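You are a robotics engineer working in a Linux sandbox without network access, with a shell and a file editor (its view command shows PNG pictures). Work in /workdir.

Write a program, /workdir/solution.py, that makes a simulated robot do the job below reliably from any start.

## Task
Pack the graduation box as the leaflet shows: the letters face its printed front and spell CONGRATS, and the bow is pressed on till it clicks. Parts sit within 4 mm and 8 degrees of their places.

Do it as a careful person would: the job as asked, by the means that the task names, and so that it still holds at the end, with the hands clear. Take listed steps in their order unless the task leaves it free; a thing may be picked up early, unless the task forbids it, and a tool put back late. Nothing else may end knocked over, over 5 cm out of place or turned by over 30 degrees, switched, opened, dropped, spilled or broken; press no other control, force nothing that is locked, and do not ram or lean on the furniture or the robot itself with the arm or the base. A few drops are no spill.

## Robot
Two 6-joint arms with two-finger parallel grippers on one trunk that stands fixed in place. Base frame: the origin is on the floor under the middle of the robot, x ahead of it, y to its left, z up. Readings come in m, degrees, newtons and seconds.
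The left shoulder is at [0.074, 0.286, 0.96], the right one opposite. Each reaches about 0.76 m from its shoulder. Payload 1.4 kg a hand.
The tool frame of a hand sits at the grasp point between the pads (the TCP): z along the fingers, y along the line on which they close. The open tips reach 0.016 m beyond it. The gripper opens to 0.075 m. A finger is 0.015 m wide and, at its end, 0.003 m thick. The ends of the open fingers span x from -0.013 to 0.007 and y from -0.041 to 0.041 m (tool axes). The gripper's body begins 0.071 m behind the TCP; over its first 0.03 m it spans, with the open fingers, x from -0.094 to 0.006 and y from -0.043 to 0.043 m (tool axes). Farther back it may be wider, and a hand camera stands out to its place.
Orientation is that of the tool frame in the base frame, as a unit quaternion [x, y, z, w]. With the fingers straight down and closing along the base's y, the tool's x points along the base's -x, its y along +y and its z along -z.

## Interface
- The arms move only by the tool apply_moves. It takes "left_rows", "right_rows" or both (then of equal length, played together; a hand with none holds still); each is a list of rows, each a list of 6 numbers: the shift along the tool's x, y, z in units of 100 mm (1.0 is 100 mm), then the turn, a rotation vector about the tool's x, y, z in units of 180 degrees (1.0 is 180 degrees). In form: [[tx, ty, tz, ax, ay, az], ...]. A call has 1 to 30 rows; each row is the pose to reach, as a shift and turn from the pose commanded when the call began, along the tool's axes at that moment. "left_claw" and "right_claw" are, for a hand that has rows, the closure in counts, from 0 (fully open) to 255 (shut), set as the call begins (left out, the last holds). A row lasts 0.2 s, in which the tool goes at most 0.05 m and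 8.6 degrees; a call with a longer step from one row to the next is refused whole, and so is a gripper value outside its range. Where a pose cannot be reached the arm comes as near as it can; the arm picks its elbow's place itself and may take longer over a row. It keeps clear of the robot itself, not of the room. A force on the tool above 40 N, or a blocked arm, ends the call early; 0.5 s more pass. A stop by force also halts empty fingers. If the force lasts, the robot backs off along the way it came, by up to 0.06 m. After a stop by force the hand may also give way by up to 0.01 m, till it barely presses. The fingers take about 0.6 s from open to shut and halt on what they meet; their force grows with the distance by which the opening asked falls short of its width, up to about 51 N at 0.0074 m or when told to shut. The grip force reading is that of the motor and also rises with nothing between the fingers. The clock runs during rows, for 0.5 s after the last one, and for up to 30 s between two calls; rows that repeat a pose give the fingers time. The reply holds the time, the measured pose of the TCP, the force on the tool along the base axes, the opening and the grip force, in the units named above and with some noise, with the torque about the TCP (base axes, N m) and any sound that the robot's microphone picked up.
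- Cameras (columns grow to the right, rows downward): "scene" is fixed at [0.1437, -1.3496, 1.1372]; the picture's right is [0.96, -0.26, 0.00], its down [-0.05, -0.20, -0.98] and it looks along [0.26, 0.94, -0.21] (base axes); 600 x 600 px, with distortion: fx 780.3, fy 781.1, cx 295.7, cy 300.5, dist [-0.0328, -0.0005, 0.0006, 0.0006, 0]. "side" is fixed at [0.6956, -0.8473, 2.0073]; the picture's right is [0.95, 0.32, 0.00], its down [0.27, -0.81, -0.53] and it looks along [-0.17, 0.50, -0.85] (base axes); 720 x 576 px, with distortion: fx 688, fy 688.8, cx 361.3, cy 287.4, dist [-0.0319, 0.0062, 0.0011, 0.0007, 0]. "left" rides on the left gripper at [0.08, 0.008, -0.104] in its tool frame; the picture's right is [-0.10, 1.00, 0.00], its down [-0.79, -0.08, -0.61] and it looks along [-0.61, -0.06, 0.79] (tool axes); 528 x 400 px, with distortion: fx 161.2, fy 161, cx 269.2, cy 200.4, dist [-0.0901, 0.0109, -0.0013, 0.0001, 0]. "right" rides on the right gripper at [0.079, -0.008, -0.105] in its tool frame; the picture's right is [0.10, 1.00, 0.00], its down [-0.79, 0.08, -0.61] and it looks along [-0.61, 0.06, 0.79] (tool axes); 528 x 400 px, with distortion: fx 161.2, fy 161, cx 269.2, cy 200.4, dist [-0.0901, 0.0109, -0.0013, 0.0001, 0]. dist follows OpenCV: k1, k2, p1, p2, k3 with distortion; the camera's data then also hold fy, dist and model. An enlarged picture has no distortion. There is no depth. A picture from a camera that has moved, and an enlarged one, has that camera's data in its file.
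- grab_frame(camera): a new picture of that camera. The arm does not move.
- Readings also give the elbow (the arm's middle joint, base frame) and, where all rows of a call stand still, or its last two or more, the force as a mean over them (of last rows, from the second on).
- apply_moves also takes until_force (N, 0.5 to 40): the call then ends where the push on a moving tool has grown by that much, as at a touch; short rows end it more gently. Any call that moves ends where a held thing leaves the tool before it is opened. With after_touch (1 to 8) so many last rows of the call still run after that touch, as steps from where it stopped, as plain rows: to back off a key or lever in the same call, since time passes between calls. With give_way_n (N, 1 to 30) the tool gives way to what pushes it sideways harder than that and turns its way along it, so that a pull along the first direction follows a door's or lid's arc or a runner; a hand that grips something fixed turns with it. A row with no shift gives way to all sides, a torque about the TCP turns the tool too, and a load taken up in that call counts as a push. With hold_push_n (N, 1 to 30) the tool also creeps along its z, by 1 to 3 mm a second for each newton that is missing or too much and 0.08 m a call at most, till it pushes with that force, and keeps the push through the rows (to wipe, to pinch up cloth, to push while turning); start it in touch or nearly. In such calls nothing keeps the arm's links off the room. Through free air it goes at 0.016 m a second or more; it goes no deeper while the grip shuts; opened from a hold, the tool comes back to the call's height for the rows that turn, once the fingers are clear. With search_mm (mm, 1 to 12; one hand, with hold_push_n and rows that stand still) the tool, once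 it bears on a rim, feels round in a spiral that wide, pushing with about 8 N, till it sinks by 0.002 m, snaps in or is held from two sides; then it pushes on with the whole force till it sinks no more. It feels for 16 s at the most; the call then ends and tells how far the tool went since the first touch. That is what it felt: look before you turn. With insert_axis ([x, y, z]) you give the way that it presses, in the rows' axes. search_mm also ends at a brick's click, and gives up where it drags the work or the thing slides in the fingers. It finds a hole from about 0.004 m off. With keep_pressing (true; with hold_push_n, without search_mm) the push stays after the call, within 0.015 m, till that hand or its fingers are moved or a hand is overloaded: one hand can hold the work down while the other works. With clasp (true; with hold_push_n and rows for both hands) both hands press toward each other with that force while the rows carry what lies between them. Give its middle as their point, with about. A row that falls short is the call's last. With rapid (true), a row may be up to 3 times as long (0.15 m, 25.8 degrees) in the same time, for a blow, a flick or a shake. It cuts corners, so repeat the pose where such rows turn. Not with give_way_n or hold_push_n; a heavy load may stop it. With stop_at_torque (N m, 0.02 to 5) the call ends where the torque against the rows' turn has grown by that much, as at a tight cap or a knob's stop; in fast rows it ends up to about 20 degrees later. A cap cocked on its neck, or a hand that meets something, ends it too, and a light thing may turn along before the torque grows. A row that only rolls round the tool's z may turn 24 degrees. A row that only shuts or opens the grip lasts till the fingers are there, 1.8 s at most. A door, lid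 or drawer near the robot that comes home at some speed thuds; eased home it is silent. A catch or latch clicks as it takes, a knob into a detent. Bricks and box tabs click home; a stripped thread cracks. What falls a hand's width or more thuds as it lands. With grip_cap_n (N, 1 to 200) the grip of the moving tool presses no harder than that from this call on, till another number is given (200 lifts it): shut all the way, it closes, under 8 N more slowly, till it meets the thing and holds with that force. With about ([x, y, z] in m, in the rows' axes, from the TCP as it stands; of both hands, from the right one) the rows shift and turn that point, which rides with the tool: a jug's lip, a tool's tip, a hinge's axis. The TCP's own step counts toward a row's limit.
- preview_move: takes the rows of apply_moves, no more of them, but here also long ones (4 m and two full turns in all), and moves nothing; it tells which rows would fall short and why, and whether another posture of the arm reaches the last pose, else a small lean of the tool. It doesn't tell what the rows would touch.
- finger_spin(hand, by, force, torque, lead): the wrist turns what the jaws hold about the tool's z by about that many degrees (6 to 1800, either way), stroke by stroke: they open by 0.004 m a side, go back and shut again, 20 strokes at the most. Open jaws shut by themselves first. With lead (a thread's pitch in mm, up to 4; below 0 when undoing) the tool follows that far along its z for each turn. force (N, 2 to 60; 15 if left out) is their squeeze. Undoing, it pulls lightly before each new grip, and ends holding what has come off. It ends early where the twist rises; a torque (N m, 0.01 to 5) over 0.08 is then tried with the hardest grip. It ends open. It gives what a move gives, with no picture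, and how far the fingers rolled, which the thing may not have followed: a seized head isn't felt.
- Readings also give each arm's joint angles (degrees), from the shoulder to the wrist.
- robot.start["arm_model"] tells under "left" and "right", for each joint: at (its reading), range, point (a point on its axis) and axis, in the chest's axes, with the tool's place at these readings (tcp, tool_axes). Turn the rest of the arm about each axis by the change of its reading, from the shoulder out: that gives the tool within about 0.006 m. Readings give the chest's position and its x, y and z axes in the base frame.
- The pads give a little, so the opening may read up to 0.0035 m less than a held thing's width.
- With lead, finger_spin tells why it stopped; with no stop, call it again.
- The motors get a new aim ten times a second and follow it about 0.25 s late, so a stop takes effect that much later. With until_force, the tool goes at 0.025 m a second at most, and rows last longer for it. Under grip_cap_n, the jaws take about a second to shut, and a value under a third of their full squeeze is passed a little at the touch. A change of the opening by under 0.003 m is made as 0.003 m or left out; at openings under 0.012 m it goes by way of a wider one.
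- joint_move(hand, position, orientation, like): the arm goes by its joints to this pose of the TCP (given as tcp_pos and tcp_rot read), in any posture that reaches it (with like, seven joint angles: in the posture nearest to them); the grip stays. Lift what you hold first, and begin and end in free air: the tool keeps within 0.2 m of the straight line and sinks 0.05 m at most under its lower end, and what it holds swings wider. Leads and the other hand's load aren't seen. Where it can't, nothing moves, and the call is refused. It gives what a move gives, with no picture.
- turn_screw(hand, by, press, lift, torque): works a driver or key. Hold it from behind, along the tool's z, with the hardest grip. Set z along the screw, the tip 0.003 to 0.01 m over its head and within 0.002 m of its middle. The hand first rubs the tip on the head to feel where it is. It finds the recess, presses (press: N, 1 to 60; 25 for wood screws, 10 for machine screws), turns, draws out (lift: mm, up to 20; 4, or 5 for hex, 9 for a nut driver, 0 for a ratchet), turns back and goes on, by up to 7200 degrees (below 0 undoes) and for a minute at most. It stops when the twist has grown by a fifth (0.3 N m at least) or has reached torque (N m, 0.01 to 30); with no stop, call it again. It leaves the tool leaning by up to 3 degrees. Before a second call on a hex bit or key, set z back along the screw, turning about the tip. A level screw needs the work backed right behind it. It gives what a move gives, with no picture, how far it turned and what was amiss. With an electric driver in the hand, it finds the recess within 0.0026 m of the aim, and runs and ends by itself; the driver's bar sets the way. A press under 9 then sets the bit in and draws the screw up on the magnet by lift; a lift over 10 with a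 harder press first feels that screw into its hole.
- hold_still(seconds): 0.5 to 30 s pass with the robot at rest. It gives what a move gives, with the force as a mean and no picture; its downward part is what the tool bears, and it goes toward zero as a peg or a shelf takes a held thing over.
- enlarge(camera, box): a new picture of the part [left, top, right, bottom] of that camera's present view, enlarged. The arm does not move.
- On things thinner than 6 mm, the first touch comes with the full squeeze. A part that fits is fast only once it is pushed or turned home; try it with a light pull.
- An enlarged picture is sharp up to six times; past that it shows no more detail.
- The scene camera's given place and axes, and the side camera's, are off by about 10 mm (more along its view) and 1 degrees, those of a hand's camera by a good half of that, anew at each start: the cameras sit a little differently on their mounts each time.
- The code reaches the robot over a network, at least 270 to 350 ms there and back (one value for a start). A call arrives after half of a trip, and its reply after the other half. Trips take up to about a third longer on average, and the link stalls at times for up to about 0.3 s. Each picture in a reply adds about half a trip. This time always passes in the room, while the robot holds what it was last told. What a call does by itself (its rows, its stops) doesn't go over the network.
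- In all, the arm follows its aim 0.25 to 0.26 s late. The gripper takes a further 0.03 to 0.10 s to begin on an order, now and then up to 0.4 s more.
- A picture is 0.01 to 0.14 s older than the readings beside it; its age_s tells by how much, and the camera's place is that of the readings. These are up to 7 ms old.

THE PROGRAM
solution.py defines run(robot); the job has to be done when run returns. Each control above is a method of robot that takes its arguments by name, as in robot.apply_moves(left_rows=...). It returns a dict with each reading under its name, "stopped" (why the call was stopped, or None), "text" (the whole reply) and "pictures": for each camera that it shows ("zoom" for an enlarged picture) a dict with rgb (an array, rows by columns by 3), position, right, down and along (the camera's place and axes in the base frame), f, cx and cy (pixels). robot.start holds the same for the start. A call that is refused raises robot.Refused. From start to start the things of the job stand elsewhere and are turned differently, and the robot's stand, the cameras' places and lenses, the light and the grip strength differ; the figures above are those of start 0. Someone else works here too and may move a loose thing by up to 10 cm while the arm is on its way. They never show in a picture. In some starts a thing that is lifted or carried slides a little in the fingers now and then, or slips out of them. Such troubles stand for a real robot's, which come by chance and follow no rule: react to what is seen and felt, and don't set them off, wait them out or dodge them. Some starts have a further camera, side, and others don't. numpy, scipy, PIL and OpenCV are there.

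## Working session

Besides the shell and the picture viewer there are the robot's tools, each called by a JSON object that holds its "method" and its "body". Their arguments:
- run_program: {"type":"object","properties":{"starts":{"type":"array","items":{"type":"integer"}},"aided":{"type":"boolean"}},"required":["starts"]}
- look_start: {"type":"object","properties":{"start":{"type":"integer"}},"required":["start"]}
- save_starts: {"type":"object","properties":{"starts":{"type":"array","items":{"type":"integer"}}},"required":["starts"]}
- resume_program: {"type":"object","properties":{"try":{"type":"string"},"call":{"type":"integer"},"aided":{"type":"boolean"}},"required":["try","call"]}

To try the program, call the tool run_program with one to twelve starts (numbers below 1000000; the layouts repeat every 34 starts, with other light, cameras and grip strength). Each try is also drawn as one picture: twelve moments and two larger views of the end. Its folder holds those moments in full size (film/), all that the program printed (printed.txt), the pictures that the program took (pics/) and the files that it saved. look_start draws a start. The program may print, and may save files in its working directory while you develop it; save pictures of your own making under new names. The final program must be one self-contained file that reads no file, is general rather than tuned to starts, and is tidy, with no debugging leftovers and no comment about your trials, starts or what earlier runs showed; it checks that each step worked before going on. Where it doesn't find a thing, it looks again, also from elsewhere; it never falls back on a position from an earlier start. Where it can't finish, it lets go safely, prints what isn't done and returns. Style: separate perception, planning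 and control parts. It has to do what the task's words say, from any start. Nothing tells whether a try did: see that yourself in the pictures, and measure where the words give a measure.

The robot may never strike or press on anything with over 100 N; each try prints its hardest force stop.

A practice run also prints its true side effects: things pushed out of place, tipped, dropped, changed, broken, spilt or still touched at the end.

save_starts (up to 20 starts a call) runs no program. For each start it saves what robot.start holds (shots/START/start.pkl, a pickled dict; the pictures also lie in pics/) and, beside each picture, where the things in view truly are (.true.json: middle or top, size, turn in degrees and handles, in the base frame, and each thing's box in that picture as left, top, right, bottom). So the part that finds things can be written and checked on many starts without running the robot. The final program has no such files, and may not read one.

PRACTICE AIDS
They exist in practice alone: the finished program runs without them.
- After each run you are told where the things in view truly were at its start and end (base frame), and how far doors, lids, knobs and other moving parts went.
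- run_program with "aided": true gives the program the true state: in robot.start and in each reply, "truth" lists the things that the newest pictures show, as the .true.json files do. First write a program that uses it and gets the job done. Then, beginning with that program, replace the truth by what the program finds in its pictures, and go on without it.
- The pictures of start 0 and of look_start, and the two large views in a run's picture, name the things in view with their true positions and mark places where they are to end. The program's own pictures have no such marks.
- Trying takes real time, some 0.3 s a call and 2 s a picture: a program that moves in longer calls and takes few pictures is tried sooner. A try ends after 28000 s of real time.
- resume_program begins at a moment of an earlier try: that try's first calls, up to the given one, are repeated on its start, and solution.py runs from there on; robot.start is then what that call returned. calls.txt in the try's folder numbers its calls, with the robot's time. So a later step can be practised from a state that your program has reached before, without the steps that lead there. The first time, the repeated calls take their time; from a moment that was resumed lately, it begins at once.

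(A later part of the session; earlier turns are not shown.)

```bash
cd /workdir && cat src/45_survey.py src/50_planning.py src/55_moves.py
```

```text
# ======================================================================================
# Perception: what stands where
# ======================================================================================

@dataclass(eq=False)
class Thing:
    name: str
    shape: Shape
    pose: np.ndarray

    def __post_init__(self):
        self.level = self.pose[2, 3]

    @property
    def middle(self):
        return carry(self.pose, [0, 0, self.shape.height / 2])

    @property
    def solids(self):
        return [carry(self.pose, solid) for solid in self.shape.solids]

    def distance(self, points):
        """From each point to the thing; negative inside it and under it."""
        x, y, z = np.moveaxis(carry(inverse(self.pose), points), -1, 0)
        nearest = np.inf
        for middle_x, middle_y, half_x, half_y, rounding, top in self.shape.columns:
            beside = corner_distance(np.abs(x - middle_x) - half_x, np.abs(y - middle_y) - half_y) - rounding
            nearest = np.minimum(nearest, corner_distance(beside, z - top))
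        return nearest

    def beside(self, spots):
        """From each spot of the table to the thing's footprint."""
        return self.distance(np.concatenate([spots[..., :2], np.full(spots.shape[:-1] + (1,), -1.0)], -1))


def corner_distance(first, second):
    return np.hypot(np.maximum(first, 0), np.maximum(second, 0)) + np.minimum(np.maximum(first, second), 0)


def best_views(views, point, radius, count):
    """The views that show the point largest and from the steepest angle."""
    def merit(view):
        ray = origin(view.pose) - point
        return view.focal / length(ray) * (max(ray[2], 0) / length(ray)) ** 1.5

    showing = [view for view in views if view.shows(view.project(point + circle(radius, 0))[0]).all()]
    return sorted(showing, key=merit, reverse=True)[:count]


def narrowing(reach):
    return np.r_[reach, np.geomspace(reach, MM, 6)]


def colours_at(views, points):
    return np.concatenate([np.zeros((0, 3))] + [sample(view.rgb, view.project(points)[0]) for view in views])


def clear_of(things, margin):
    return lambda spots: np.min([thing.beside(spots) for thing in things], 0) > margin


def table_outline(views, table, things):
    """The convex outline of the plain surface round the things."""
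    plain = (plan_map(views, "table", table) > 0.7).astype(np.uint8)
    patches = cv2.connectedComponents(cv2.morphologyEx(plain, cv2.MORPH_OPEN, np.ones((9, 9), np.uint8)))[1].ravel()
    spots = lattice(PLAN_X, PLAN_Y)
    spots = spots[(patches > 0) & np.isin(patches, patches[~clear_of(things, 0.02)(spots)])]
    return spots[hull(spots * 1000)]


class Scene:
    """All parts of the kit. The cakes are listed in no order, the picks in the order of their letters."""

    def __init__(self, views, box, scale):
        self.table, self.scale = box[2, 3], scale
        self.things = []
        self.box = self.add("box", Box(scale), box)
        self.leaflet = self.find_leaflet(views)
        self.insert = self.find("insert", Insert(scale), views)
        self.rack = self.find("rack", Rack(scale), views)
        self.lid = self.find("lid", Lid(scale), views)
        self.outline = table_outline(views, self.table, self.things)
        self.cakes, self.bow = self.find_round_things(views)
        self.picks = self.find_picks(views)

    def add(self, name, shape, pose):
        self.things.append(Thing(name, shape, pose))
        return self.things[-1]

    def others(self, *things):
        return [thing for thing in self.things if thing not in things]

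    def blockers(self, thing):
        """What may hide a part of the thing."""
        near = [other for other in self.others(thing, self.box, self.insert, self.rack, self.lid, self.leaflet)
                if apart(other.pose, thing.pose) < thing.shape.radius + 0.09]
        return [solid for other in near for solid in other.solids]

    def measure(self, thing, views, reach):
        """Fits a thing that stands within reach of where it is thought to be."""
        prior = upright(*origin(thing.pose)[:2], thing.level, heading(thing.pose))
        guess = thing.shape.settle(views, thing.pose, reach)
        spread = [reach, reach, 2.5 * MM, 0.4 * DEG, 0.4 * DEG, 10 * DEG]
        return fit_shape(views, thing.shape, guess, spread, narrowing(reach), self.blockers(thing), prior)

    def find(self, name, shape, views):
        score, pose = candidates(views, shape, self.table, 1, clear_of(self.things, 0.04))[0]
        if score < shape.least_score:
            raise Trouble(f"the {name} was not found")
        return self.add(name, shape, pose)

    def find_leaflet(self, views):
        shape, behind = Leaflet(self.scale), upright(*origin(self.box.pose) + [0.25, 0, 0], -np.pi / 2)
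        pose = climb(lambda poses: shape.pictures(views, poses), behind, 0.18, 0.015, 24 * DEG, 6 * DEG)
        if shape.pictures(views, pose) < shape.least_score:
            raise Trouble("the leaflet was not found")
        return self.add("leaflet", shape, pose)

    def round_things(self, views, allowed, count):
        """Candidates for cakes and the bow: their score, how plainly icing shows, their colour and their pose."""
        cake, found = Cake(self.scale), []
        for score, pose in candidates(views, cake, self.table, count, allowed):
            best = best_views(views, carry(pose, [0, 0, 0.03]), 0.022, 1)
            if best and score > cake.least_score:
                settled = cake.settle(best, pose)
                icing = cake.icing(best, settled)
                crumb = np.median(colours_at(best, carry(settled, cake.spokes(np.pi / 8))), 0)
                found.append((score, icing, crumb, settled if icing > cake.LEAST_ICING else pose))
        return found

    def find_round_things(self, views):
        clear = clear_of(self.things, 0.012)
        found = self.round_things(views, lambda spots: clear(spots) & (depth_in(self.outline, spots) > 0.01), 30)
        iced = [entry for entry in found if entry[1] > Cake.LEAST_ICING][:len(FLAVOURS)]
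        golden = [pose for _, icing, colour, pose in found if icing <= Cake.LEAST_ICING and COLOURS["gold"](colour) > 0.9]
        if len(iced) < len(FLAVOURS) or not golden:
            raise Trouble("a cake or the bow was not found")
        misses = length(np.array([entry[2] for entry in iced])[:, None] - [CRUMBS[flavour] for flavour in FLAVOURS])
        cakes = [self.add(FLAVOURS[j] + " cake", Cake(self.scale), iced[i][3]) for i, j in zip(*linear_sum_assignment(misses))]
        return cakes, self.add("bow", Bow(self.scale), golden[0])

    def find_picks(self, views):
        unit = self.rack.shape.unit
        poses = self.rack.pose @ shift(*Rack.HOLES.T * unit, Rack.FLOOR * unit)
        disc = lattice(np.arange(-12, 13, 2), np.arange(-6, 7, 2), Pick.MIDDLE + np.arange(0, 15, 2)) * unit
        colours = []
        for pose in poses:
            pixels = colours_at(best_views(views, carry(pose, disc.mean(0)), 0.008, 2), carry(pose, disc))
            if not len(pixels):
                raise Trouble("a letter pick was not found")
            colours.append(np.median(pixels[vivid(pixels) >= np.percentile(vivid(pixels), 85)], 0))
        order = linear_sum_assignment(wrap(LETTER_HUES[:, None] - hue(np.array(colours))) ** 2)[1]
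        return [self.add("pick " + letter, Pick(self.scale, tuple(colours[i])), poses[i]) for letter, i in zip(LETTERS, order)]


# ======================================================================================
# Planning
# ======================================================================================

def viewing_poses(model, target, table, count):
    """Poses that look at the target from as different joint angles as possible, in a short tour."""
    distance, tilt, swing, roll = lattice([0.24, 0.3, 0.36], np.arange(0, 50, 10) * DEG,
                                          np.arange(-45, 46, 15) * DEG, np.array([-25, 0, 25]) * DEG).T
    poses = tool_pose(np.zeros(3), model.azimuth(target) + swing, tilt) @ turn(Z, roll)
    aim = origin(model.camera_in_hand) + distance[:, None] * [-0.17, 0, 0.985]
    poses[:, :3, 3] = target - np.einsum("nij,nj->ni", poses[:, :3, :3], aim)
    cameras = origin(poses @ model.camera_in_hand)
    good = (model.margin(poses) > 3 * DEG) & (origin(poses)[:, 2] > table + 0.15) & (cameras[:, 2] > table + 0.18)
    good &= (origin(poses)[:, 0] < target[0] + 0.02) & (length(origin(poses)[:, :2] - model.base[:2]) > 0.27)
    poses = poses[good & (model.joints(poses, 2)[:, 2] > 32 * DEG)]
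    joints = model.joints(poses) * [2, 1, 1, 1, 1, 0.5]
    chosen = [np.argmin(length(joints - joints.mean(0)))]
    while len(chosen) < count:
        chosen.append(np.argmax(length(joints[:, None] - joints[chosen]).min(1)))
    tour = [chosen.pop(0)]
    while chosen:
        tour.append(chosen.pop(np.argmin(length(joints[chosen] - joints[tour[-1]]))))
    return poses[tour]


def radial_pose(model, outward, radius, height, tilt):
    """A pose in the arm's own plane; the angle counts from straight ahead towards the arm's side."""
    azimuth = -model.sign * outward * DEG
    point = model.base + [radius * np.cos(azimuth), radius * np.sin(azimuth), height]
    return tool_pose(point, azimuth, tilt * DEG)


PARKING = (35, 0.3, 0.03, 5)
FIRST_LOOKS = [(0.0, 0.0), (0.06, 0.0), (0.0, 0.12), (0.0, -0.12), (-0.08, 0.0)]
SURVEY = {"left": [(-0.08, -0.03), (-0.12, 0.2), (0.1, 0.16), (0.1, 0.42), (-0.12, 0.46)],
          "right": [(0.06, -0.02), (-0.12, -0.12), (0.12, -0.36), (-0.1, -0.42), (-0.18, -0.28)]}


def overview_pose(model, target, distance=0.38):
    """The pose from which the target is seen best: steeply, clear of the fingers, from about that far."""
    radius, height, tilt = lattice(np.arange(0.26, 0.56, 0.02), np.arange(0.17, 0.38, 0.02), np.arange(-10, 41, 4) * DEG).T
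    azimuth = model.azimuth(target)
    points = np.c_[model.base[:2] + radius[:, None] * [np.cos(azimuth), np.sin(azimuth)], target[2] + height]
    poses = tool_pose(points, azimuth, tilt)
    cameras = poses @ model.camera_in_hand
    rays, seen = target - origin(cameras), carry(inverse(cameras), target)
    cost = (length(rays[:, :2]) / rays[:, 2]) ** 2 + 4 * (length(rays) / distance - 1) ** 2
    cost += 6 * (np.arctan2(seen[:, 1], seen[:, 2]) + 28 * DEG) ** 2
    allowed = (model.margin(poses) > 0) & (length(points[:, :2] - model.base[:2]) < max(0.3, length(target[:2] - model.base[:2]) - 0.05))
    return poses[np.argmin(np.where(allowed, cost, np.inf))]


# ======================================================================================
# Planning: grasps, moves and paths
# ======================================================================================

HOVER = 0.04
TILTS = np.r_[np.arange(4, 53, 4), 54, 56, 58, 62, 66] * DEG


def grasps(shape, grip):
    """The hand's poses in the part's frame, for each turn of its symmetry and each way to hold it."""
    x, y, azimuth, _ = np.repeat(grip.spots, len(TILTS), 0).T
    hands = tool_pose(np.c_[x, y, 0 * x] * shape.unit, azimuth, np.resize(TILTS, len(x))) @ shift(*-PAD)
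    tips = carry(hands, [FINGER[0, 1], 0, FINGER[0, 0]])[:, 2]
    hands[:, 2, 3] += np.maximum(grip.height * shape.unit, grip.floor * shape.unit - tips)
    return turn(Z, np.arange(shape.symmetry) * 2 * np.pi / shape.symmetry)[:, None] @ hands


def opening(shape, grip):
    return min(FULL_GAP, grip.width * shape.unit + 2 * grip.slack * MM)


def awkwardness(model, hands):
    """How badly the arm stands at these poses; infinite out of reach."""
    joints = model.joints(hands, 2)
    margin = np.minimum(joints - JOINT_LOW, JOINT_HIGH - joints).min(-1)
    radial = model.azimuth(origin(hands))
    swing = np.abs(wrap(np.arctan2(-hands[..., 0, 1], hands[..., 1, 1]) - radial))
    cost = ((np.pi - lean(hands)) / (40 * DEG)) ** 2 + (swing / (60 * DEG)) ** 2 + 2 * ramp(margin, 8 * DEG, 0) ** 2
    cost += 3 * ramp(joints[..., 2], 60 * DEG, JOINT_LOW[2]) ** 2 + 3 * ramp(model.sign * radial, 55 * DEG, 85 * DEG)
    return np.where((margin > 0) & (swing < 85 * DEG) & (np.abs(radial) < 85 * DEG), cost, np.inf)


def crowding(hands, gap, obstacles, table):
    """How close the hand comes to things at these poses; infinite where it would touch them."""
    centres, radii = hand_balls(gap)
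    points = carry(hands, centres)
    near = [thing for thing in obstacles if length(origin(hands) - thing.middle).min(initial=1) < thing.shape.radius + 0.2]
    gaps = np.array([(distance - radii).min(-1) for distance in [points[..., 2] - table] + [thing.distance(points) for thing in near]])
    return np.where(gaps.min(0) > MM, np.sum(4 * ramp(gaps, 10 * MM, 0) ** 3, 0), np.inf)


@dataclass
class Move:
    """The grasp is the hand's pose in the thing's frame. The thing ends at its goal, turned by the twist."""

    side: str
    grip: Grip
    grasp: np.ndarray
    twist: np.ndarray
    cost: float


class Planner:
    def __init__(self, scene, models):
        self.scene, self.models = scene, models
        self.far_limit = origin(scene.box.pose)[0] + 0.1

    def costs(self, thing, grip, pose, gap, ignored=()):
        """For each arm, each turn and each grasp, the cost of having the thing at that pose."""
        hands, costs = pose @ grasps(thing.shape, grip), []
        cameras = carry(hands[0], CAMERA)
        own = np.where(Thing(thing.name, thing.shape, pose).distance(cameras) > CAMERA_RADIUS + 4 * MM, 0, np.inf)
        own += np.repeat(grip.spots, len(TILTS), 0)[:, 3]
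        for model in self.models.values():
            cost = own + awkwardness(model, hands) + 0.2 * awkwardness(model, shift(z=0.6 * HOVER) @ hands)
            within = np.isfinite(cost)
            cost[within] += crowding(hands[within], gap, self.scene.others(thing, *ignored), self.scene.table)
            costs.append(cost)
        return np.array(costs)

    def taking(self, thing, pose):
        return self.costs(thing, thing.shape.grip, pose, opening(thing.shape, thing.shape.grip))

    def putting(self, thing, pose):
        return self.costs(thing, thing.shape.grip, pose, opening(thing.shape, thing.shape.grip) - 8 * MM)

    def best_move(self, thing, grip, taking, putting):
        both = taking.min(1) + putting.min(1)
        arm, style = np.unravel_index(np.argmin(both), both.shape)
        hands = grasps(thing.shape, grip)[:, style]
        first, last = hands[np.argmin(taking[arm, :, style])], hands[np.argmin(putting[arm, :, style])]
        return Move(list(self.models)[arm], grip, first, last @ inverse(first), both[arm, style])

    def transfer(self, thing, goal):
        return self.best_move(thing, thing.shape.grip, self.taking(thing, thing.pose), self.putting(thing, goal))

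    def drag(self, thing, grip, goal, ignored=()):
        """A move along the table that keeps one grasp all the way."""
        cost = np.mean([self.costs(thing, grip, pose, opening(thing.shape, grip), ignored) for pose in slide(thing.pose, goal, 4)], 0)
        arm, twist, style = np.unravel_index(np.argmin(cost), cost.shape)
        return Move(list(self.models)[arm], grip, grasps(thing.shape, grip)[twist, style], np.eye(4), cost.min())

    def room(self, shape, poses, obstacles):
        """At each pose, the least distance from the part's footprint to the table's edge and to the obstacles."""
        rims = carry(poses, shape.footprint)
        edge = depth_in(self.scene.outline, rims[..., :2])
        return np.min([edge] + [thing.beside(rims) for thing in obstacles], 0).min(-1)

    def free_places(self, thing, reserved=(), count=24):
        """Places to set the thing down, those first that are handy for an arm and near to it."""
        yaws = [0] if thing.shape.symmetry > 2 else np.arange(0, 180, 30) * DEG
        x, y, yaw = lattice(np.arange(0.22, self.far_limit, 0.03), np.arange(-0.66, 0.67, 0.03), yaws).T
        poses = upright(x, y, self.scene.table, yaw)
        room = self.room(thing.shape, poses, self.scene.others(thing) + list(reserved))
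        room = np.minimum(room, self.far_limit - carry(poses, thing.shape.footprint)[..., 0].max(-1))
        handy = np.min([np.abs(length(np.c_[x, y] - model.base[:2]) - 0.38) for model in self.models.values()], 0)
        order = np.argsort(handy + 0.3 * apart(poses, thing.pose) - 2 * np.minimum(room, 0.05))
        return poses[order[room[order] > 0.02][:count]]

    def stopover(self, thing, goal=None, reserved=()):
        """The best place to set the thing down on its way to the goal, the move there, and the cost of both moves."""
        grip, taking = thing.shape.grip, self.taking(thing, thing.pose)
        putting = None if goal is None else self.putting(thing, goal)
        best = None, None, np.inf
        for place in self.free_places(thing, reserved):
            there = self.taking(thing, place)
            move = self.best_move(thing, grip, taking, there)
            cost = move.cost + (there.min() if goal is None else self.best_move(thing, grip, there, putting).cost)
            if cost < best[2]:
                best = place, move, cost
        return best

    def swept(self, thing, goal):
        return [Thing(thing.name, thing.shape, pose) for pose in slide(thing.pose, goal, 7)]

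    def in_the_way(self, thing, goal):
        swept = self.swept(thing, goal)
        return [other for other in self.scene.cakes + [self.scene.bow]
                if min(part.beside(other.middle) for part in swept) < other.shape.radius + 0.02]

    def packing_cost(self, poses):
        """How awkward the corner slots are to fill, with the box at each of these poses."""
        scene, cost = self.scene, 0
        for side, shape, height in (("left", scene.cakes[0].shape, 4), ("right", scene.picks[0].shape, 20)):
            hands = grasps(shape, shape.grip)[::max(1, shape.symmetry // 8)].reshape(-1, 4, 4)
            for x, y in (SLOTS[0], SLOTS[3], SLOTS[4], SLOTS[7]):
                slots = poses @ shift(x * shape.unit, y * shape.unit, height * shape.unit)
                cost = cost + np.minimum(awkwardness(self.models[side], slots[:, None] @ hands).min(1), 12)
        return cost

    def packing_places(self):
        """Places for the box, the best first: handy for both arms, with little to clear away."""
        scene, box = self.scene, self.scene.box
        x, y, yaw = lattice(np.arange(-0.2, 0.01, 0.02), np.arange(-0.09, 0.1, 0.03), np.arange(-20, 41, 10) * DEG).T
        poses = upright(*(origin(box.pose) + np.c_[x, y, 0 * x]).T, heading(box.pose) + yaw)
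        fixed = [scene.rack, scene.insert, scene.lid]
        room = np.min([self.room(box.shape, pose, fixed) for pose in slide(box.pose, poses, 5)[1:]], 0)
        poses = np.r_[[box.pose], poses[room > 0.02]]
        cost = self.packing_cost(poses) + 1.5 * (np.arange(len(poses)) > 0)
        cost += [1.0 * len(self.in_the_way(box, pose)) for pose in poses]
        return poses[np.argsort(cost)], np.sort(cost)


def slide(first, last, count):
    """Poses from one upright pose to another."""
    share = np.linspace(0, 1, count).reshape((-1,) + (1,) * (np.ndim(last) - 2))
    points = origin(first) + share[..., None] * (origin(last) - origin(first))
    return upright(*np.moveaxis(points, -1, 0), heading(first) + share * wrap(heading(last) - heading(first)))


def blend(first, last, count=24):
    """Poses along the straight line from one to the other."""
    share = np.linspace(0, 1, count)[:, None]
    poses = first @ screw(share * unscrew(inverse(first) @ last))
    poses[:, :3, 3] = origin(first) + share * (origin(last) - origin(first))
    return poses


def swing(model, first, last, count=32):
    """Poses from one to the other that go round the arm's base."""
    azimuths = np.linspace(model.azimuth(origin(first)), model.azimuth(origin(last)), count)
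    planes = shift(*model.base) @ turn(Z, azimuths)
    return planes @ blend(inverse(planes[0]) @ first, inverse(planes[-1]) @ last, count)


def within_reach(model, poses, least_bend):
    """Draws the poses towards the shoulder as far as is needed to keep the elbow bent."""
    joints = model.backward(poses)
    return model.forward(joints + np.maximum(least_bend - joints[..., 2:3], 0) * [0, -0.49, 1, -0.51, 0, 0])


def route(scene, model, first, last, gap, load=None):
    """The way up, the way across and the way down, as low as is safe with that load and high without one."""
    centres, radii = hand_balls(gap)
    obstacles = scene.others(load)
    if load:
        centres = np.r_[centres, carry(inverse(first) @ load.pose, load.shape.footprint)]
        radii = np.resize(np.r_[radii, np.zeros(len(centres))], len(centres))
    bends = np.minimum(model.backward(np.array([first, last]))[:, 2], 45 * DEG)
    lowest = max(first[2, 3], last[2, 3], 0 if load else scene.table + 0.135)
    for height in lowest + np.arange(0, 0.2, 0.015):
        up, down = (within_reach(model, blend(end, shift(z=height - end[2, 3]) @ end), bend) for end, bend in zip((first, last), bends))
        across = within_reach(model, swing(model, up[-1], down[-1]), np.linspace(*bends, 32)[:, None])
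        points = carry(across, centres)
        if min((thing.distance(points) - radii).min() for thing in obstacles) > 0.018:
            break
    return up, across, down[::-1]
```

```bash
cd /workdir && cat src/60_control.py src/65_hand.py src/70_job.py dev/wrap.py dev/x6.py dev/off.py
```

```text
# ======================================================================================
# Control
# ======================================================================================

class Friction:
    """How far a joint's command has to run ahead of the joint, refined from every free move."""

    LEAST_STEP = np.array([0.3, 0.7, 0.5, 0.9, 0.6, 0.6]) * DEG
    SCATTER = np.array([0.08, 0.25, 0.17, 0.25, 0.18, 0.25]) * DEG

    def __init__(self):
        self.learned = np.zeros((2, 6))
        self.count = np.zeros((2, 6))

    @staticmethod
    def lag(joints, direction):
        band = np.array([0.3, 0.45 + 0.12 * abs(gravity_load(joints)[0]), 1.1, 1.3, 1.05, 1.05]) * DEG
        return np.array([0, -0.3, -0.3, 0, 0, 0]) * DEG + direction * band

    def lead(self, joints, direction):
        back, forth = self.learned
        return self.lag(joints, direction) + (forth + back) / 2 + direction * (forth - back) / 2

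    def learn(self, direction, miss):
        for joint in np.flatnonzero(direction):
            index = (int(direction[joint] > 0), joint)
            self.count[index] += 1
            self.learned[index] += np.clip(miss[joint], -DEG, DEG) * max(1 / (self.count[index] + 1), 0.15)


class Arm:
    """Moves one arm along paths of joint angles and works its gripper."""

    EASING = np.array([0, 0.6, 0.7, 0.6, 0, 0])
    SUBSETS = [list(joints) for size in range(1, 7) for joints in itertools.combinations(range(6), size)]

    def __init__(self, robot, side):
        self.robot, self.side = robot, side
        self.model = Kinematics(side, robot.start["chest position"])
        self.friction = Friction()
        self.note(robot.start)
        self.command, self.lag = self.motors.copy(), np.zeros(6)

    def note(self, reply):
        self.reply = reply
        self.reading = shift(*reply[self.side + "_tcp_pos"])
        self.reading[:3, :3] = Rotation.from_quat(reply[self.side + "_tcp_rot"]).as_matrix()
        self.motors = self.model.backward(self.reading)
        self.gap = reply[self.side + "_finger_gap"]

    @property
    def joints(self):
        return self.motors + self.model.play(self.lag)

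    @property
    def pose(self):
        return self.model.hand(self.joints)

    def strides(self, first, second, metres, angle):
        """How many steps of that size lie between two sets of joint angles."""
        poses = self.model.forward(np.linspace(first, second, 9))
        steps = unscrew(inverse(poses[:-1]) @ poses[1:])
        return 8 * max(length(steps[:, :3]).max() / metres, length(steps[:, 3:]).max() / angle)

    def send(self, commands, **options):
        """Plays joint commands as rows. Returns why the robot stopped early, if it did."""
        rows = [self.command]
        for command in commands:
            count = int(self.strides(rows[-1], command, 0.046, 8 * DEG)) + 1
            rows += list(np.linspace(rows[-1], command, count + 1)[1:])
        for start in range(1, len(rows), 30):
            chunk = np.array(rows[start:start + 30])
            steps = unscrew(inverse(self.model.forward(self.command)) @ self.model.forward(chunk))
            options[self.side + "_rows"] = (steps / ([0.1] * 3 + [np.pi] * 3)).tolist()
            self.note(self.robot.apply_moves(**options))
            if self.reply["stopped"]:
                self.lag = self.friction.lag(self.motors, 0)
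                self.command = self.motors + self.lag
                return self.reply["stopped"]
            self.command = chunk[-1]
        return None

    def anchor(self):
        """States the present command outright: rows are relative, and their rounding adds up."""
        pose = self.model.forward(self.command)
        try:
            self.note(self.robot.joint_move(hand=self.side, position=origin(pose).tolist(),
                                            orientation=Rotation.from_matrix(pose[:3, :3]).as_quat().tolist(),
                                            like=np.insert(self.command / DEG, 2, 0).tolist()))
        except self.robot.Refused:
            pass

    def follow(self, path, free=True, **options):
        """Drives the joints through the path, each command leading its joint by the friction."""
        easing = self.EASING * (self.friction.lag(self.joints, 0) - self.lag)
        commands, previous = [], self.joints
        direction, run = np.zeros(6), np.zeros(6)
        for joints in path:
            step = joints - previous
            moving = np.abs(step) > 1e-5
            run = np.where(moving & (np.sign(step) != direction), 0, run) + np.abs(step)
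            direction = np.where(moving, np.sign(step), direction)
            lag = np.where(direction, self.friction.lag(joints, direction), self.lag + easing)
            leading = joints - self.model.play(lag) + self.friction.lead(joints, direction)
            commands.append(np.where(direction, leading, self.command + easing))
            previous = joints
        self.lag = lag
        stopped = self.send(commands + commands[-1:], **options)
        if free and not stopped:
            self.friction.learn(direction * (run > 1.5 * DEG), path[-1] - self.joints)
        return stopped

    def paced(self, waypoints, stride):
        """Rows from here through the joint angles that start and end gently."""
        waypoints = np.r_[[self.joints], np.clip(waypoints, JOINT_LOW - 4 * DEG, JOINT_HIGH + 2 * DEG)]
        ends = np.cumsum([0] + [self.strides(a, b, stride, 6 * DEG) for a, b in zip(waypoints, waypoints[1:])])
        share = np.linspace(0, 1, int(1.4 * ends[-1]) + 3)[1:]
        share -= 0.7 * np.sin(2 * np.pi * share) / (2 * np.pi)
        return np.array([np.interp(share * ends[-1], ends, angles) for angles in waypoints.T]).T

    def travel(self, pose, stride=0.035, **options):
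        return self.follow(self.paced([self.model.joints(pose)], stride), **options)

    def glide(self, poses, stride, **options):
        """Follows the poses, of which the first is about the present one."""
        joints = self.model.joints(poses)
        joints += (self.joints - joints[0]) * np.linspace(1, 0, len(joints))[:, None]
        return self.follow(self.paced(joints[1:], stride), **options)

    def best_joints(self, pose, point, tolerance):
        """Joint angles near the pose in which each joint either stays or slips a full step."""
        goal = self.model.joints(pose)
        jacobian = self.model.jacobian(goal, point) / np.asarray(tolerance)[:, None]
        rest = jacobian @ (goal - self.joints)
        best, lowest = self.joints, rest @ rest
        for subset in self.SUBSETS:
            columns = jacobian[:, subset]
            step = np.linalg.lstsq(columns, rest, rcond=None)[0]
            step = np.sign(step) * np.maximum(np.abs(step), Friction.LEAST_STEP[subset])
            cost = np.sum((rest - columns @ step) ** 2) + np.sum((columns * Friction.SCATTER[subset]) ** 2)
            if cost < lowest:
                best, lowest = self.joints.copy(), cost
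                best[subset] += step
        return best

    def place(self, pose, point=(0, 0, 0), tolerance=(MM, MM, 2.5 * MM, DEG, DEG, DEG), stride=0.008, **options):
        """A short, exact move. The point is the place on the hand that matters."""
        joints = self.best_joints(pose, point, tolerance)
        if np.array_equal(joints, self.joints):
            return None
        return self.follow(self.paced([joints], stride), **options)

    def jaws(self, gap):
        return {self.side + "_claw": int(np.clip(round(255 * (1 - gap / FULL_GAP)), 0, 255))}

    def open_to(self, gap):
        self.send([self.command] * 2, **self.jaws(gap))

    def grip(self, force):
        self.send([self.command] * 2, grip_cap_n=force, **self.jaws(0))


class Hand:
    """Takes things and puts them down with one arm, guided by its camera."""

    def __init__(self, arm, eye, scene):
        self.arm, self.eye, self.scene = arm, eye, scene
        self.load = self.hold = None

    def moved(self, stopped=None):
        if self.load:
            self.load.pose = self.arm.pose @ self.hold
        if stopped:
            raise Trouble(stopped)

    def glide(self, poses, stride=0.03, **options):
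        self.moved(self.arm.glide(poses, stride, **options))

    def straight(self, pose, stride=0.008, **options):
        self.glide(blend(self.arm.pose, pose, 8), stride, **options)

    def go_above(self, pose, **options):
        """Goes up and across to a place over the pose."""
        up, across, _ = route(self.scene, self.arm.model, self.arm.pose, pose, self.arm.gap, self.load)
        if up[-1, 2, 3] > up[0, 2, 3] + 5 * MM:
            self.glide(up, 0.02)
        self.glide(across, **options)

    def look_at(self, *things, margin=0.015):
        return self.eye.look_at(np.concatenate([carry(thing.pose, thing.shape.corners * (1 + margin / thing.shape.radius)) for thing in things]))

    def locate(self, thing, views, reach):
        fit = self.scene.measure(thing, views, reach)
        note("locate", thing, views, fit)
        if fit.support < 0.4:
            raise Trouble(f"the {thing.name} is not where it was")
        thing.pose = upright(*origin(fit.pose), heading(fit.pose))

    def take(self, thing, move):
        arm = self.arm
        self.go_above(shift(z=HOVER) @ thing.pose @ move.grasp, **arm.jaws(opening(thing.shape, move.grip)))
        high = self.look_at(thing, margin=0.03)
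        self.locate(thing, [high], 12 * MM)
        self.straight(shift(z=HOVER) @ thing.pose @ move.grasp, 0.015)
        self.locate(thing, [high, self.look_at(thing)], 4 * MM)
        self.straight(thing.pose @ move.grasp)
        note("down", thing, thing.pose @ move.grasp, arm)
        arm.place(thing.pose @ move.grasp, PAD, (1.5 * MM, 1.5 * MM, 2 * MM, 2 * DEG, 2 * DEG, 2 * DEG))
        note("placed", thing, thing.pose @ move.grasp, arm)
        self.look_at(thing)
        arm.grip(move.grip.force)
        note("gripped", thing, thing.pose @ move.grasp, arm)
        self.load, self.hold = thing, inverse(arm.pose) @ thing.pose
        self.hold[1, 3] = (inverse(move.grasp))[1, 3]
        self.straight(shift(z=HOVER) @ arm.pose)
        self.check_hold()

    def check_hold(self):
        thing = self.load
        view = self.look_at(thing)
        fit = fit_shape([view], thing.shape, thing.pose, [2 * MM] * 3 + [2 * DEG] * 3, narrowing(4 * MM))
        note("hold", thing, [view], fit)
        self.hold = inverse(self.arm.pose) @ fit.pose
        self.moved()

    def put(self, goal, base, rise):
        arm, thing = self.arm, self.load
        self.go_above(shift(z=rise) @ goal() @ inverse(self.hold))
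        if base:
            self.locate(base, [self.look_at(base)], 8 * MM)
        self.straight(shift(z=rise) @ goal() @ inverse(self.hold))
        self.check_hold()
        if base:
            self.locate(base, [self.look_at(base)], 3 * MM)
        note("hover", thing, shift(z=rise) @ goal() @ inverse(self.hold), arm)
        self.moved(arm.place(shift(z=rise) @ goal() @ inverse(self.hold), origin(self.hold), (MM, MM, 3 * MM, DEG, DEG, 0.5 * DEG)))
        note("hover2", thing, shift(z=rise) @ goal() @ inverse(self.hold), arm)
        self.straight(goal() @ inverse(self.hold), free=False)
        note("seated", thing, goal() @ inverse(self.hold), arm)
        self.look_at(thing)

    def release(self, goal):
        arm, thing = self.arm, self.load
        arm.open_to(min(FULL_GAP, arm.gap + (0.012 if thing.name != "bow" else 0.024)))
        self.load, thing.pose, thing.level = None, goal, goal[2, 3]
        self.straight(shift(z=HOVER) @ arm.pose, 0.012)
        self.locate(thing, [self.look_at(thing)], 4 * MM)


# ======================================================================================
# The job
# ======================================================================================

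class Job:
    def __init__(self, robot):
        self.arms = {side: Arm(robot, side) for side in ("left", "right")}
        self.eyes = {side: Eye(robot, arm) for side, arm in self.arms.items()}

    def park(self, arm):
        arm.travel(radial_pose(arm.model, *PARKING), **arm.jaws(FULL_GAP))

    def calibrate(self):
        for arm in self.arms.values():
            self.park(arm)
        calibration = Calibration({side: arm.model for side, arm in self.arms.items()}, self.arms["left"].model.base[2] - 0.22)
        self.views, box_views = [], []
        for side, arm in self.arms.items():
            eye = self.eyes[side]
            for x, y in FIRST_LOOKS:
                arm.travel(overview_pose(arm.model, origin(calibration.box) + [x, y, 0]))
                if calibration.sight(side, eye.look()):
                    break
            else:
                raise Trouble("the box was not found")
            target, fingers = origin(calibration.box), []
            for index, pose in enumerate(viewing_poses(arm.model, target, target[2], 11)):
                arm.travel(pose, **arm.jaws((FULL_GAP, 0.03, 0.05)[index % 3]))
                view = eye.look_at(carry(calibration.box, rectangle(0.18, 0.12, 0)))
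                if calibration.sight(side, view):
                    box_views.append(view)
                if index % 2:
                    fingers.append(eye.look(Eye.FINGERS))
            calibration.sight_fingers(side, fingers)
            arm.anchor()
            for x, y in SURVEY[side]:
                spot = np.array([target[0] + x, y, target[2]])
                arm.travel(overview_pose(arm.model, spot), **arm.jaws(FULL_GAP))
                self.views.append(eye.look_at(spot + circle(0.23, 0)))
            self.park(arm)
        self.calibration = calibration
        for view in self.views + box_views:
            view.locate()
        box, shape = calibration.box, Box(calibration.scale)
        box = max((box, box @ turn(Z, np.pi)), key=lambda pose: np.median(shape.print_seen(box_views, pose) or [0.04]))
        self.scene = Scene(self.views, box, calibration.scale)
        self.planner = Planner(self.scene, calibration.models)
        self.hands = {side: Hand(self.arms[side], self.eyes[side], self.scene) for side in self.arms}


# ---------------- development wrapper ----------------
import pickle as _pk, time as _time, copy as _copy
class Spy:
    def __init__(s, robot):
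        s._r = robot; s.start = robot.start; s.Refused = robot.Refused; s.n = 0; s.log = []
    def __getattr__(s, name):
        if name.startswith('__'): raise AttributeError(name)
        def call(**kw):
            s.n += 1
            r = getattr(s._r, name)(**kw)
            e = {k: v for k, v in r.items() if k != 'pictures'}
            if r.get('pictures'): e['cam'] = {k: v for k, v in r['pictures']['zoom'].items() if k != 'rgb'}
            s.log.append((s.n, name, kw, e))
            if r.get('stopped'): print('  [%d] STOPPED %s' % (s.n, r['stopped']))
            return r
        return call
class _P(_pk.Pickler):
    def persistent_id(s, o): return 'robot' if isinstance(o, Spy) else None
    def reducer_override(s, o):
        if isinstance(o, type) and o.__name__ in globals() and globals()[o.__name__] is o and o.__module__ == Spy.__module__:
            return eval, ("__import__('builtins')._G['%s']" % o.__name__,)
        if isinstance(o, View):
            d = dict(o.__dict__); d['rgb'] = None; d['colours'] = {}
            return object.__new__, (View,), d
        return NotImplemented
import builtins as _b; _b._G = globals()
def dump(o, name):
    with open(name, 'wb') as f: _P(f).dump(o)
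def undump(name, robot=None):
    u = type('U', (_pk.Unpickler,), dict(persistent_load=lambda s, p: robot))(open(name, 'rb')); return u.load()
VIEWS = []
_look = Eye.look
def _look2(self, box=Eye.WIDE):
    v = _look(self, box); v.call = self.robot.n; v.side = self.arm.side; v.white = (np.median(self.tints, 0) * self.level).astype(np.float32)
    c = _copy.copy(v); c.rgb = None; c.colours = {}; VIEWS.append(c); return v
Eye.look = _look2
MOVES = []
_follow = Arm.follow
def _follow2(self, path, free=True, **o):
    q0 = self.joints; r = _follow(self, path, free, **o)
    MOVES.append(dict(call=self.robot.n, side=self.side, q0=q0, goal=np.array(path[-1]), q=self.joints, cmd=self.command, free=free, stopped=r)); return r
Arm.follow = _follow2
def finish(spy):
    dump(dict(views=VIEWS, moves=MOVES, log=spy.log), 'log.pkl')
NOTES = []
def _truth(spy, thing):
    col = dict(zip(LETTERS, 'red orange yellow green teal blue purple pink'.split()))
    nm = col[thing.name[-1]] + ' letter' if thing.name.startswith('pick') else thing.name.replace(' cake', ' bite')
    T = [t for t in spy.log[-1][3].get('truth', []) if nm in t['name']]
    return min(T, key=lambda t: length(np.array(t['centre']) - thing.middle)) if T else None
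def note(kind, thing, a, b):
    spy = _b._SPY; f = lambda v: ' '.join('%5.1f' % x for x in v)
    if isinstance(b, Fit):
        d = unscrew(b.pose @ inverse(thing.pose)); d[:3] = origin(b.pose) - origin(thing.pose)
        t = _truth(spy, thing); e = ''
        if t: e = ' | truth ' + f((carry(b.pose, [0, 0, (t['foot_top_z'][1] - t['foot_top_z'][0]) / 2]) - t['centre']) / MM) + ' yaw %.1f' % (wrap(heading(b.pose) - t['yaw'] * DEG - np.pi / 2, np.pi / 4 if 'cake' in thing.name else np.pi) / DEG)
        NOTES.append(dict(kind=kind, name=thing.name, shape=thing.shape, before=thing.pose.copy(), fit=b, calls=[v.call for v in a], truth=t, blockers=[(o.shape, o.pose.copy()) for o in _b._JOB.scene.others(thing)]))
        print('[%d] %-7s %-10s sup %.2f n %3d d %s | %s%s' % (spy.n, kind, thing.name[:10], b.support, b.points, f(d[:3] / MM), f(d[3:] / DEG), e))
    else:
        p = origin(inverse(a) @ thing.pose) if kind in ('hover', 'hover2', 'seated') and 0 else PAD
        az = b.model.azimuth(origin(a)); d = turn(Z, -az)[:3, :3] @ (carry(b.pose, p) - carry(a, p)); r = turn(Z, -az)[:3, :3] @ unscrew(b.pose @ inverse(a))[3:]
        NOTES.append(dict(kind=kind, name=thing.name, d=d, r=r, call=spy.n, joints=b.joints, gap=b.gap))
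        print('[%d] %-7s %-10s err %s | %s gap %.1f grip %.1f F %s' % (spy.n, kind, thing.name[:10], f(d / MM), f(r / DEG), b.gap / MM, b.reply[b.side + '_gripper_force'], f(b.reply[b.side + '_force'])))
def finish(spy):
    dump(dict(views=VIEWS, moves=MOVES, log=spy.log, notes=NOTES), 'log.pkl')
def snapshot(spy, job):
    dump(job, 'job%d.pkl' % spy.n)
def run(robot):
    spy = _b._SPY = Spy(robot); np.set_printoptions(precision=1, suppress=True, linewidth=170)
    try:
        job = _b._JOB = Job(spy); job.calibrate(); snapshot(spy, job); S = job.scene; P = job.planner; u = S.box.shape.unit; last = [None]
        def go(thing, goal, base, rise):
            m = P.transfer(thing, goal()); h = job.hands[m.side]; print('==', thing.name, m.side, 'tilt %d cost %.1f' % ((np.pi - lean(m.grasp)) / DEG, m.cost))
            if last[0] not in (None, h): last[0].go_above(radial_pose(last[0].arm.model, *PARKING))
            last[0] = h; h.take(thing, m); h.put(lambda: goal() @ m.twist, base, rise); h.release(goal() @ m.twist); snapshot(spy, job)
        go(S.insert, lambda: S.box.pose @ shift(z=3.7 * u), S.box, 0.03)
        left = list(S.cakes); placed = []
        for (x, y), f in list(zip(SLOTS, FLAVOURS))[:3]:
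            g = lambda: S.box.pose @ shift(x * u, y * u, 3.7 * u)
            th = min([c for c in left if c.name.startswith(f)], key=lambda c: P.transfer(c, g()).cost); left.remove(th); go(th, g, S.box, 0.024); placed.append(th)
        for c, p in zip(placed, S.picks):
            go(p, lambda: upright(*carry(c.pose, [0, 0, 24 * u]), heading(S.box.pose)), c, 0.024)
        go(S.lid, lambda: S.box.pose @ shift(z=3.7 * u), S.box, 0.032)
        go(S.bow, lambda: S.lid.pose @ shift(z=84 * u), S.lid, 0.02)
    finally: finish(spy)
# offline helpers: loads the current sources and a run's views
import glob,os,sys,numpy as np,cv2,copy,time
exec(''.join(open(f).read() for f in sorted(glob.glob('/workdir/src/[0-8]*.py')))+open('/workdir/dev/wrap.py').read())
sys.path.insert(0,'/workdir/dev')
from grid import grid
from tr import truth
np.set_printoptions(precision=3,suppress=True,linewidth=170)
def rundir(n,st): return '/workdir/runs/%03d_start%d'%(n,st)
class Run:
    def __init__(s,n,st):
        s.d=rundir(n,st); s.st=st; L=undump(s.d+'/log.pkl'); s.views={v.call:v for v in L['views']}; s.moves=L['moves']; s.log=L['log']; s.notes=L.get('notes')
        s.files=sorted([f for f in glob.glob(s.d+'/pics/*_zoom.png')],key=lambda f:int(os.path.basename(f).split('_')[0]))
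        s.files=dict(zip(sorted(s.views),s.files[-len(s.views):]))
        s.job=undump(s.d+'/job.pkl') if os.path.exists(s.d+'/job.pkl') else None
    def view(s,call,recal=False):
        v=copy.copy(s.views[call]); v.raw=cv2.imread(s.files[call])
        v.rgb=cv2.GaussianBlur(np.minimum(v.raw[...,::-1]/v.white,255/v.white.max()).astype(np.float32),(0,0),0.7); v.colours={}
        if recal: v.model=s.job.arms[v.side].model; v.locate()
        return v
def overlay(v,items,up=1.2,label=None):
    im=cv2.resize(v.raw,None,fx=up,fy=up,interpolation=cv2.INTER_CUBIC)
    for it in items:
        shape,pose=it[:2]; col=it[2] if len(it)>2 else (0,0,255)
        for p,n,c in (visible_contour(v,shape,pose,()) if hasattr(shape,'contour') else [(shape,0,0)]):
            for q in v.project(carry(pose,p))[0]:
                if abs(q).max()<3000: cv2.circle(im,tuple(np.round((q+0.5)*up*4-2).astype(int)),3,col,-1,cv2.LINE_AA,2)
    cv2.putText(im,label or '%d %s'%(v.call,v.side),(3,14),0,0.5,(0,255,255),1)
    return im
def show(ims,cols=3,w=634,h=479): grid(ims,'/workdir/dev/g.png',cols,w,h)
SETS=sorted([(22,15),(22,17),(22,3),(22,14),(21,1),(21,7)]+[(24,i) for i in (0,2,4,5,6,8,9,10,11,12)],key=lambda x:x[1])
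def survey(n,st):
    R=Run(n,st); return R,[R.view(v.call,True) for v in R.job.views],R.job.calibration
```

```bash
cd /workdir && ls runs/024_start12 runs/025_start12 runs/002_start0 shots shots/0 pics 2>&1 | head -100; cat dev/t28.py dev/t31.py dev/tr.py dev/grid.py; nproc; free -g; df -h /workdir
```

```text
pics:

runs/002_start0:
calls.txt
film.png
pics
printed.txt
solution.py

runs/024_start12:
calls.txt
film.png
job.pkl
log.pkl
printed.txt
solution.py

runs/025_start12:
calls.txt
film.png
job84.pkl
log.pkl
printed.txt
solution.py

shots:
0
1
10
11
12
13
14
15
16
17
18
19
2
3
4
5
6
7
8
9

shots/0:
pics
start.pkl
from off import *
out={}
for n,st in SETS:
    R,views,c=survey(n,st); t=time.time(); tr=truth(st); off=c.kit[:2]-tr[0]['centre'][:2]
    try: S=Scene(views,c.box,c.scale)
    except Trouble as e: print(st,e); continue
    col=dict(zip(LETTERS,'red orange yellow green teal blue purple pink'.split())); errs=[]
    for th in S.things:
        nm=th.name.replace(' cake',' bite cake'); nm=col[nm[-1]]+' letter' if nm.startswith('pick') else nm
        d=[length(np.array(k['centre'][:2])+off-origin(th.pose)[:2]) for k in tr if nm in k['name']]
        errs.append(min(d)/MM if d else -1)
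    print(st,'%.1fs'%(time.time()-t),np.round(errs).astype(int),'hue',np.round([wrap(hue(np.array(p.shape.colour))-h)/DEG for p,h in zip(S.picks,LETTER_HUES)]).astype(int),'edge %.3f'%S.outline[:,0].min())
    out[st]=(S,{k:a.model for k,a in R.job.arms.items()})
dump(out,'/workdir/dev/scenes.pkl')
from off import *
D=undump('/workdir/dev/scenes.pkl')
def desc(m,th,goal,P):
    if m is None or not np.isfinite(m.cost): return '--'
    md=P.models[m.side]; a=th.pose@m.grasp; b=goal@m.twist@m.grasp
    return '%s t%d c%.1f J3 %d/%d'%(m.side[0],(np.pi-lean(a))/DEG,m.cost,md.joints(a)[2]/DEG,md.joints(b)[2]/DEG)
for st,(S0,models) in D.items():
    if len(sys.argv)>1 and str(st) not in sys.argv[1:]: continue
    S=S0
    for th in S.things: th.shape=type(th.shape)(S.scale,*([th.shape.colour] if 'pick' in th.name else []))
    P=Planner(S,models); t=time.time(); u=S.box.shape.unit
    poses,cost=P.packing_places(); tg=poses[0]; way=P.in_the_way(S.box,tg)
    print('== %d box'%st,origin(S.box.pose)[:2],round(wrap(heading(S.box.pose),np.pi)/DEG),'->',origin(tg)[:2],round(wrap(heading(tg),np.pi)/DEG),'cost %.1f (stay %.1f) way %d  %.1fs'%(cost[0],P.packing_cost(S.box.pose[None])[0],len(way),time.time()-t))
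    out=[]
    if apart(tg,S.box.pose)>0 or abs(heading(tg)-heading(S.box.pose))>0:
        for th in way:
            pl,m,c=P.stopover(th,None,P.swept(S.box,tg)); out.append(th.name[:3]+' '+desc(m,th,pl,P)); th.pose=pl if pl is not None else th.pose
        m=P.drag(S.box,Box.grip,tg); out.append('drag '+desc(m,S.box,tg,P)); S.box.pose=tg
    def go(th,goal):
        m=P.transfer(th,goal); r=th.name[:3]+' '+desc(m,th,goal,P)
        if m.cost>9:
            pl,m2,c=P.stopover(th,goal); r+=' [via %s total %.1f]'%(desc(m2,th,pl,P),c)
        th.pose=goal; out.append(r)
    go(S.insert,tg@shift(z=3.7*u)); print('   ',' | '.join(out)); out=[]
    left=list(S.cakes)
    for (x,y),f in zip(SLOTS,FLAVOURS):
        g=tg@shift(x*u,y*u,3.7*u); th=min([c for c in left if c.name.startswith(f)],key=lambda c:P.transfer(c,g).cost); left.remove(th); go(th,g)
    print('   ',' | '.join(o[4:] for o in out)); out=[]
    for (x,y),th in zip(SLOTS,S.picks): go(th,tg@shift(x*u,y*u,20*u))
    print('    picks',' '.join(o.split(' J3')[0][6:] for o in out)); out=[]
    go(S.lid,tg@shift(z=3.7*u)); go(S.bow,tg@shift(z=82*u)); print('   ',' | '.join(out),'%.1fs'%(time.time()-t))
import json,glob,numpy as np
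def truth(i):
    T=[]
    for f in glob.glob(f'/workdir/shots/{i}/pics/*.true.json'):
        for t in json.load(open(f))['things']:
            if not any(t['name']==u['name'] and t['centre']==u['centre'] for u in T): T.append(t)
    return T
if __name__=='__main__':
    names=set()
    for i in range(20):
        T=truth(i)
        names|={t['name'] for t in T}
        print(i,len(T))
        seen=set()
        for t in T:
            n=t['name']
            if 'cake' in n or 'pick' in n:
                k=n.split()[-1]
                if k in seen: continue
                seen.add(k)
            print('    ',n,t['centre'],t['size'],t['yaw'],t['foot_top_z'])
        print('    cakes',[tuple(t['centre'][:2]) for t in T if 'cake' in t['name']])
    print(names)
import sys,cv2,numpy as np
def grid(files,out,cols=3,w=600,h=600,label=True):
    ims=[]
    for f in files:
        im=cv2.imread(f) if isinstance(f,str) else f
        s=min(w/im.shape[1],h/im.shape[0])
        im=cv2.resize(im,None,fx=s,fy=s,interpolation=cv2.INTER_CUBIC if s>1 else cv2.INTER_AREA)
        c=np.zeros((h,w,3),np.uint8); c[:min(h,im.shape[0]),:min(w,im.shape[1])]=im[:h,:w]
        if label and isinstance(f,str): cv2.putText(c,'/'.join(f.split('/')[-3:]).replace('/pics','').replace('.png',''),(3,14),0,0.45,(0,255,255),1)
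        ims.append(c)
    while len(ims)%cols: ims.append(np.zeros_like(ims[0]))
    cv2.imwrite(out,np.vstack([np.hstack(ims[i:i+cols]) for i in range(0,len(ims),cols)]))
if __name__=='__main__':
    grid(sys.argv[4:],'/workdir/dev/g.png',int(sys.argv[1]),int(sys.argv[2]),int(sys.argv[3]))
2
               total        used        free      shared  buff/cache   available
Mem:               3           0           3           0           0           3
Swap:              0           0           0
Filesystem      Size  Used Avail Use% Mounted on
/dev/vda        252G  1.7G   80G   3% /
```

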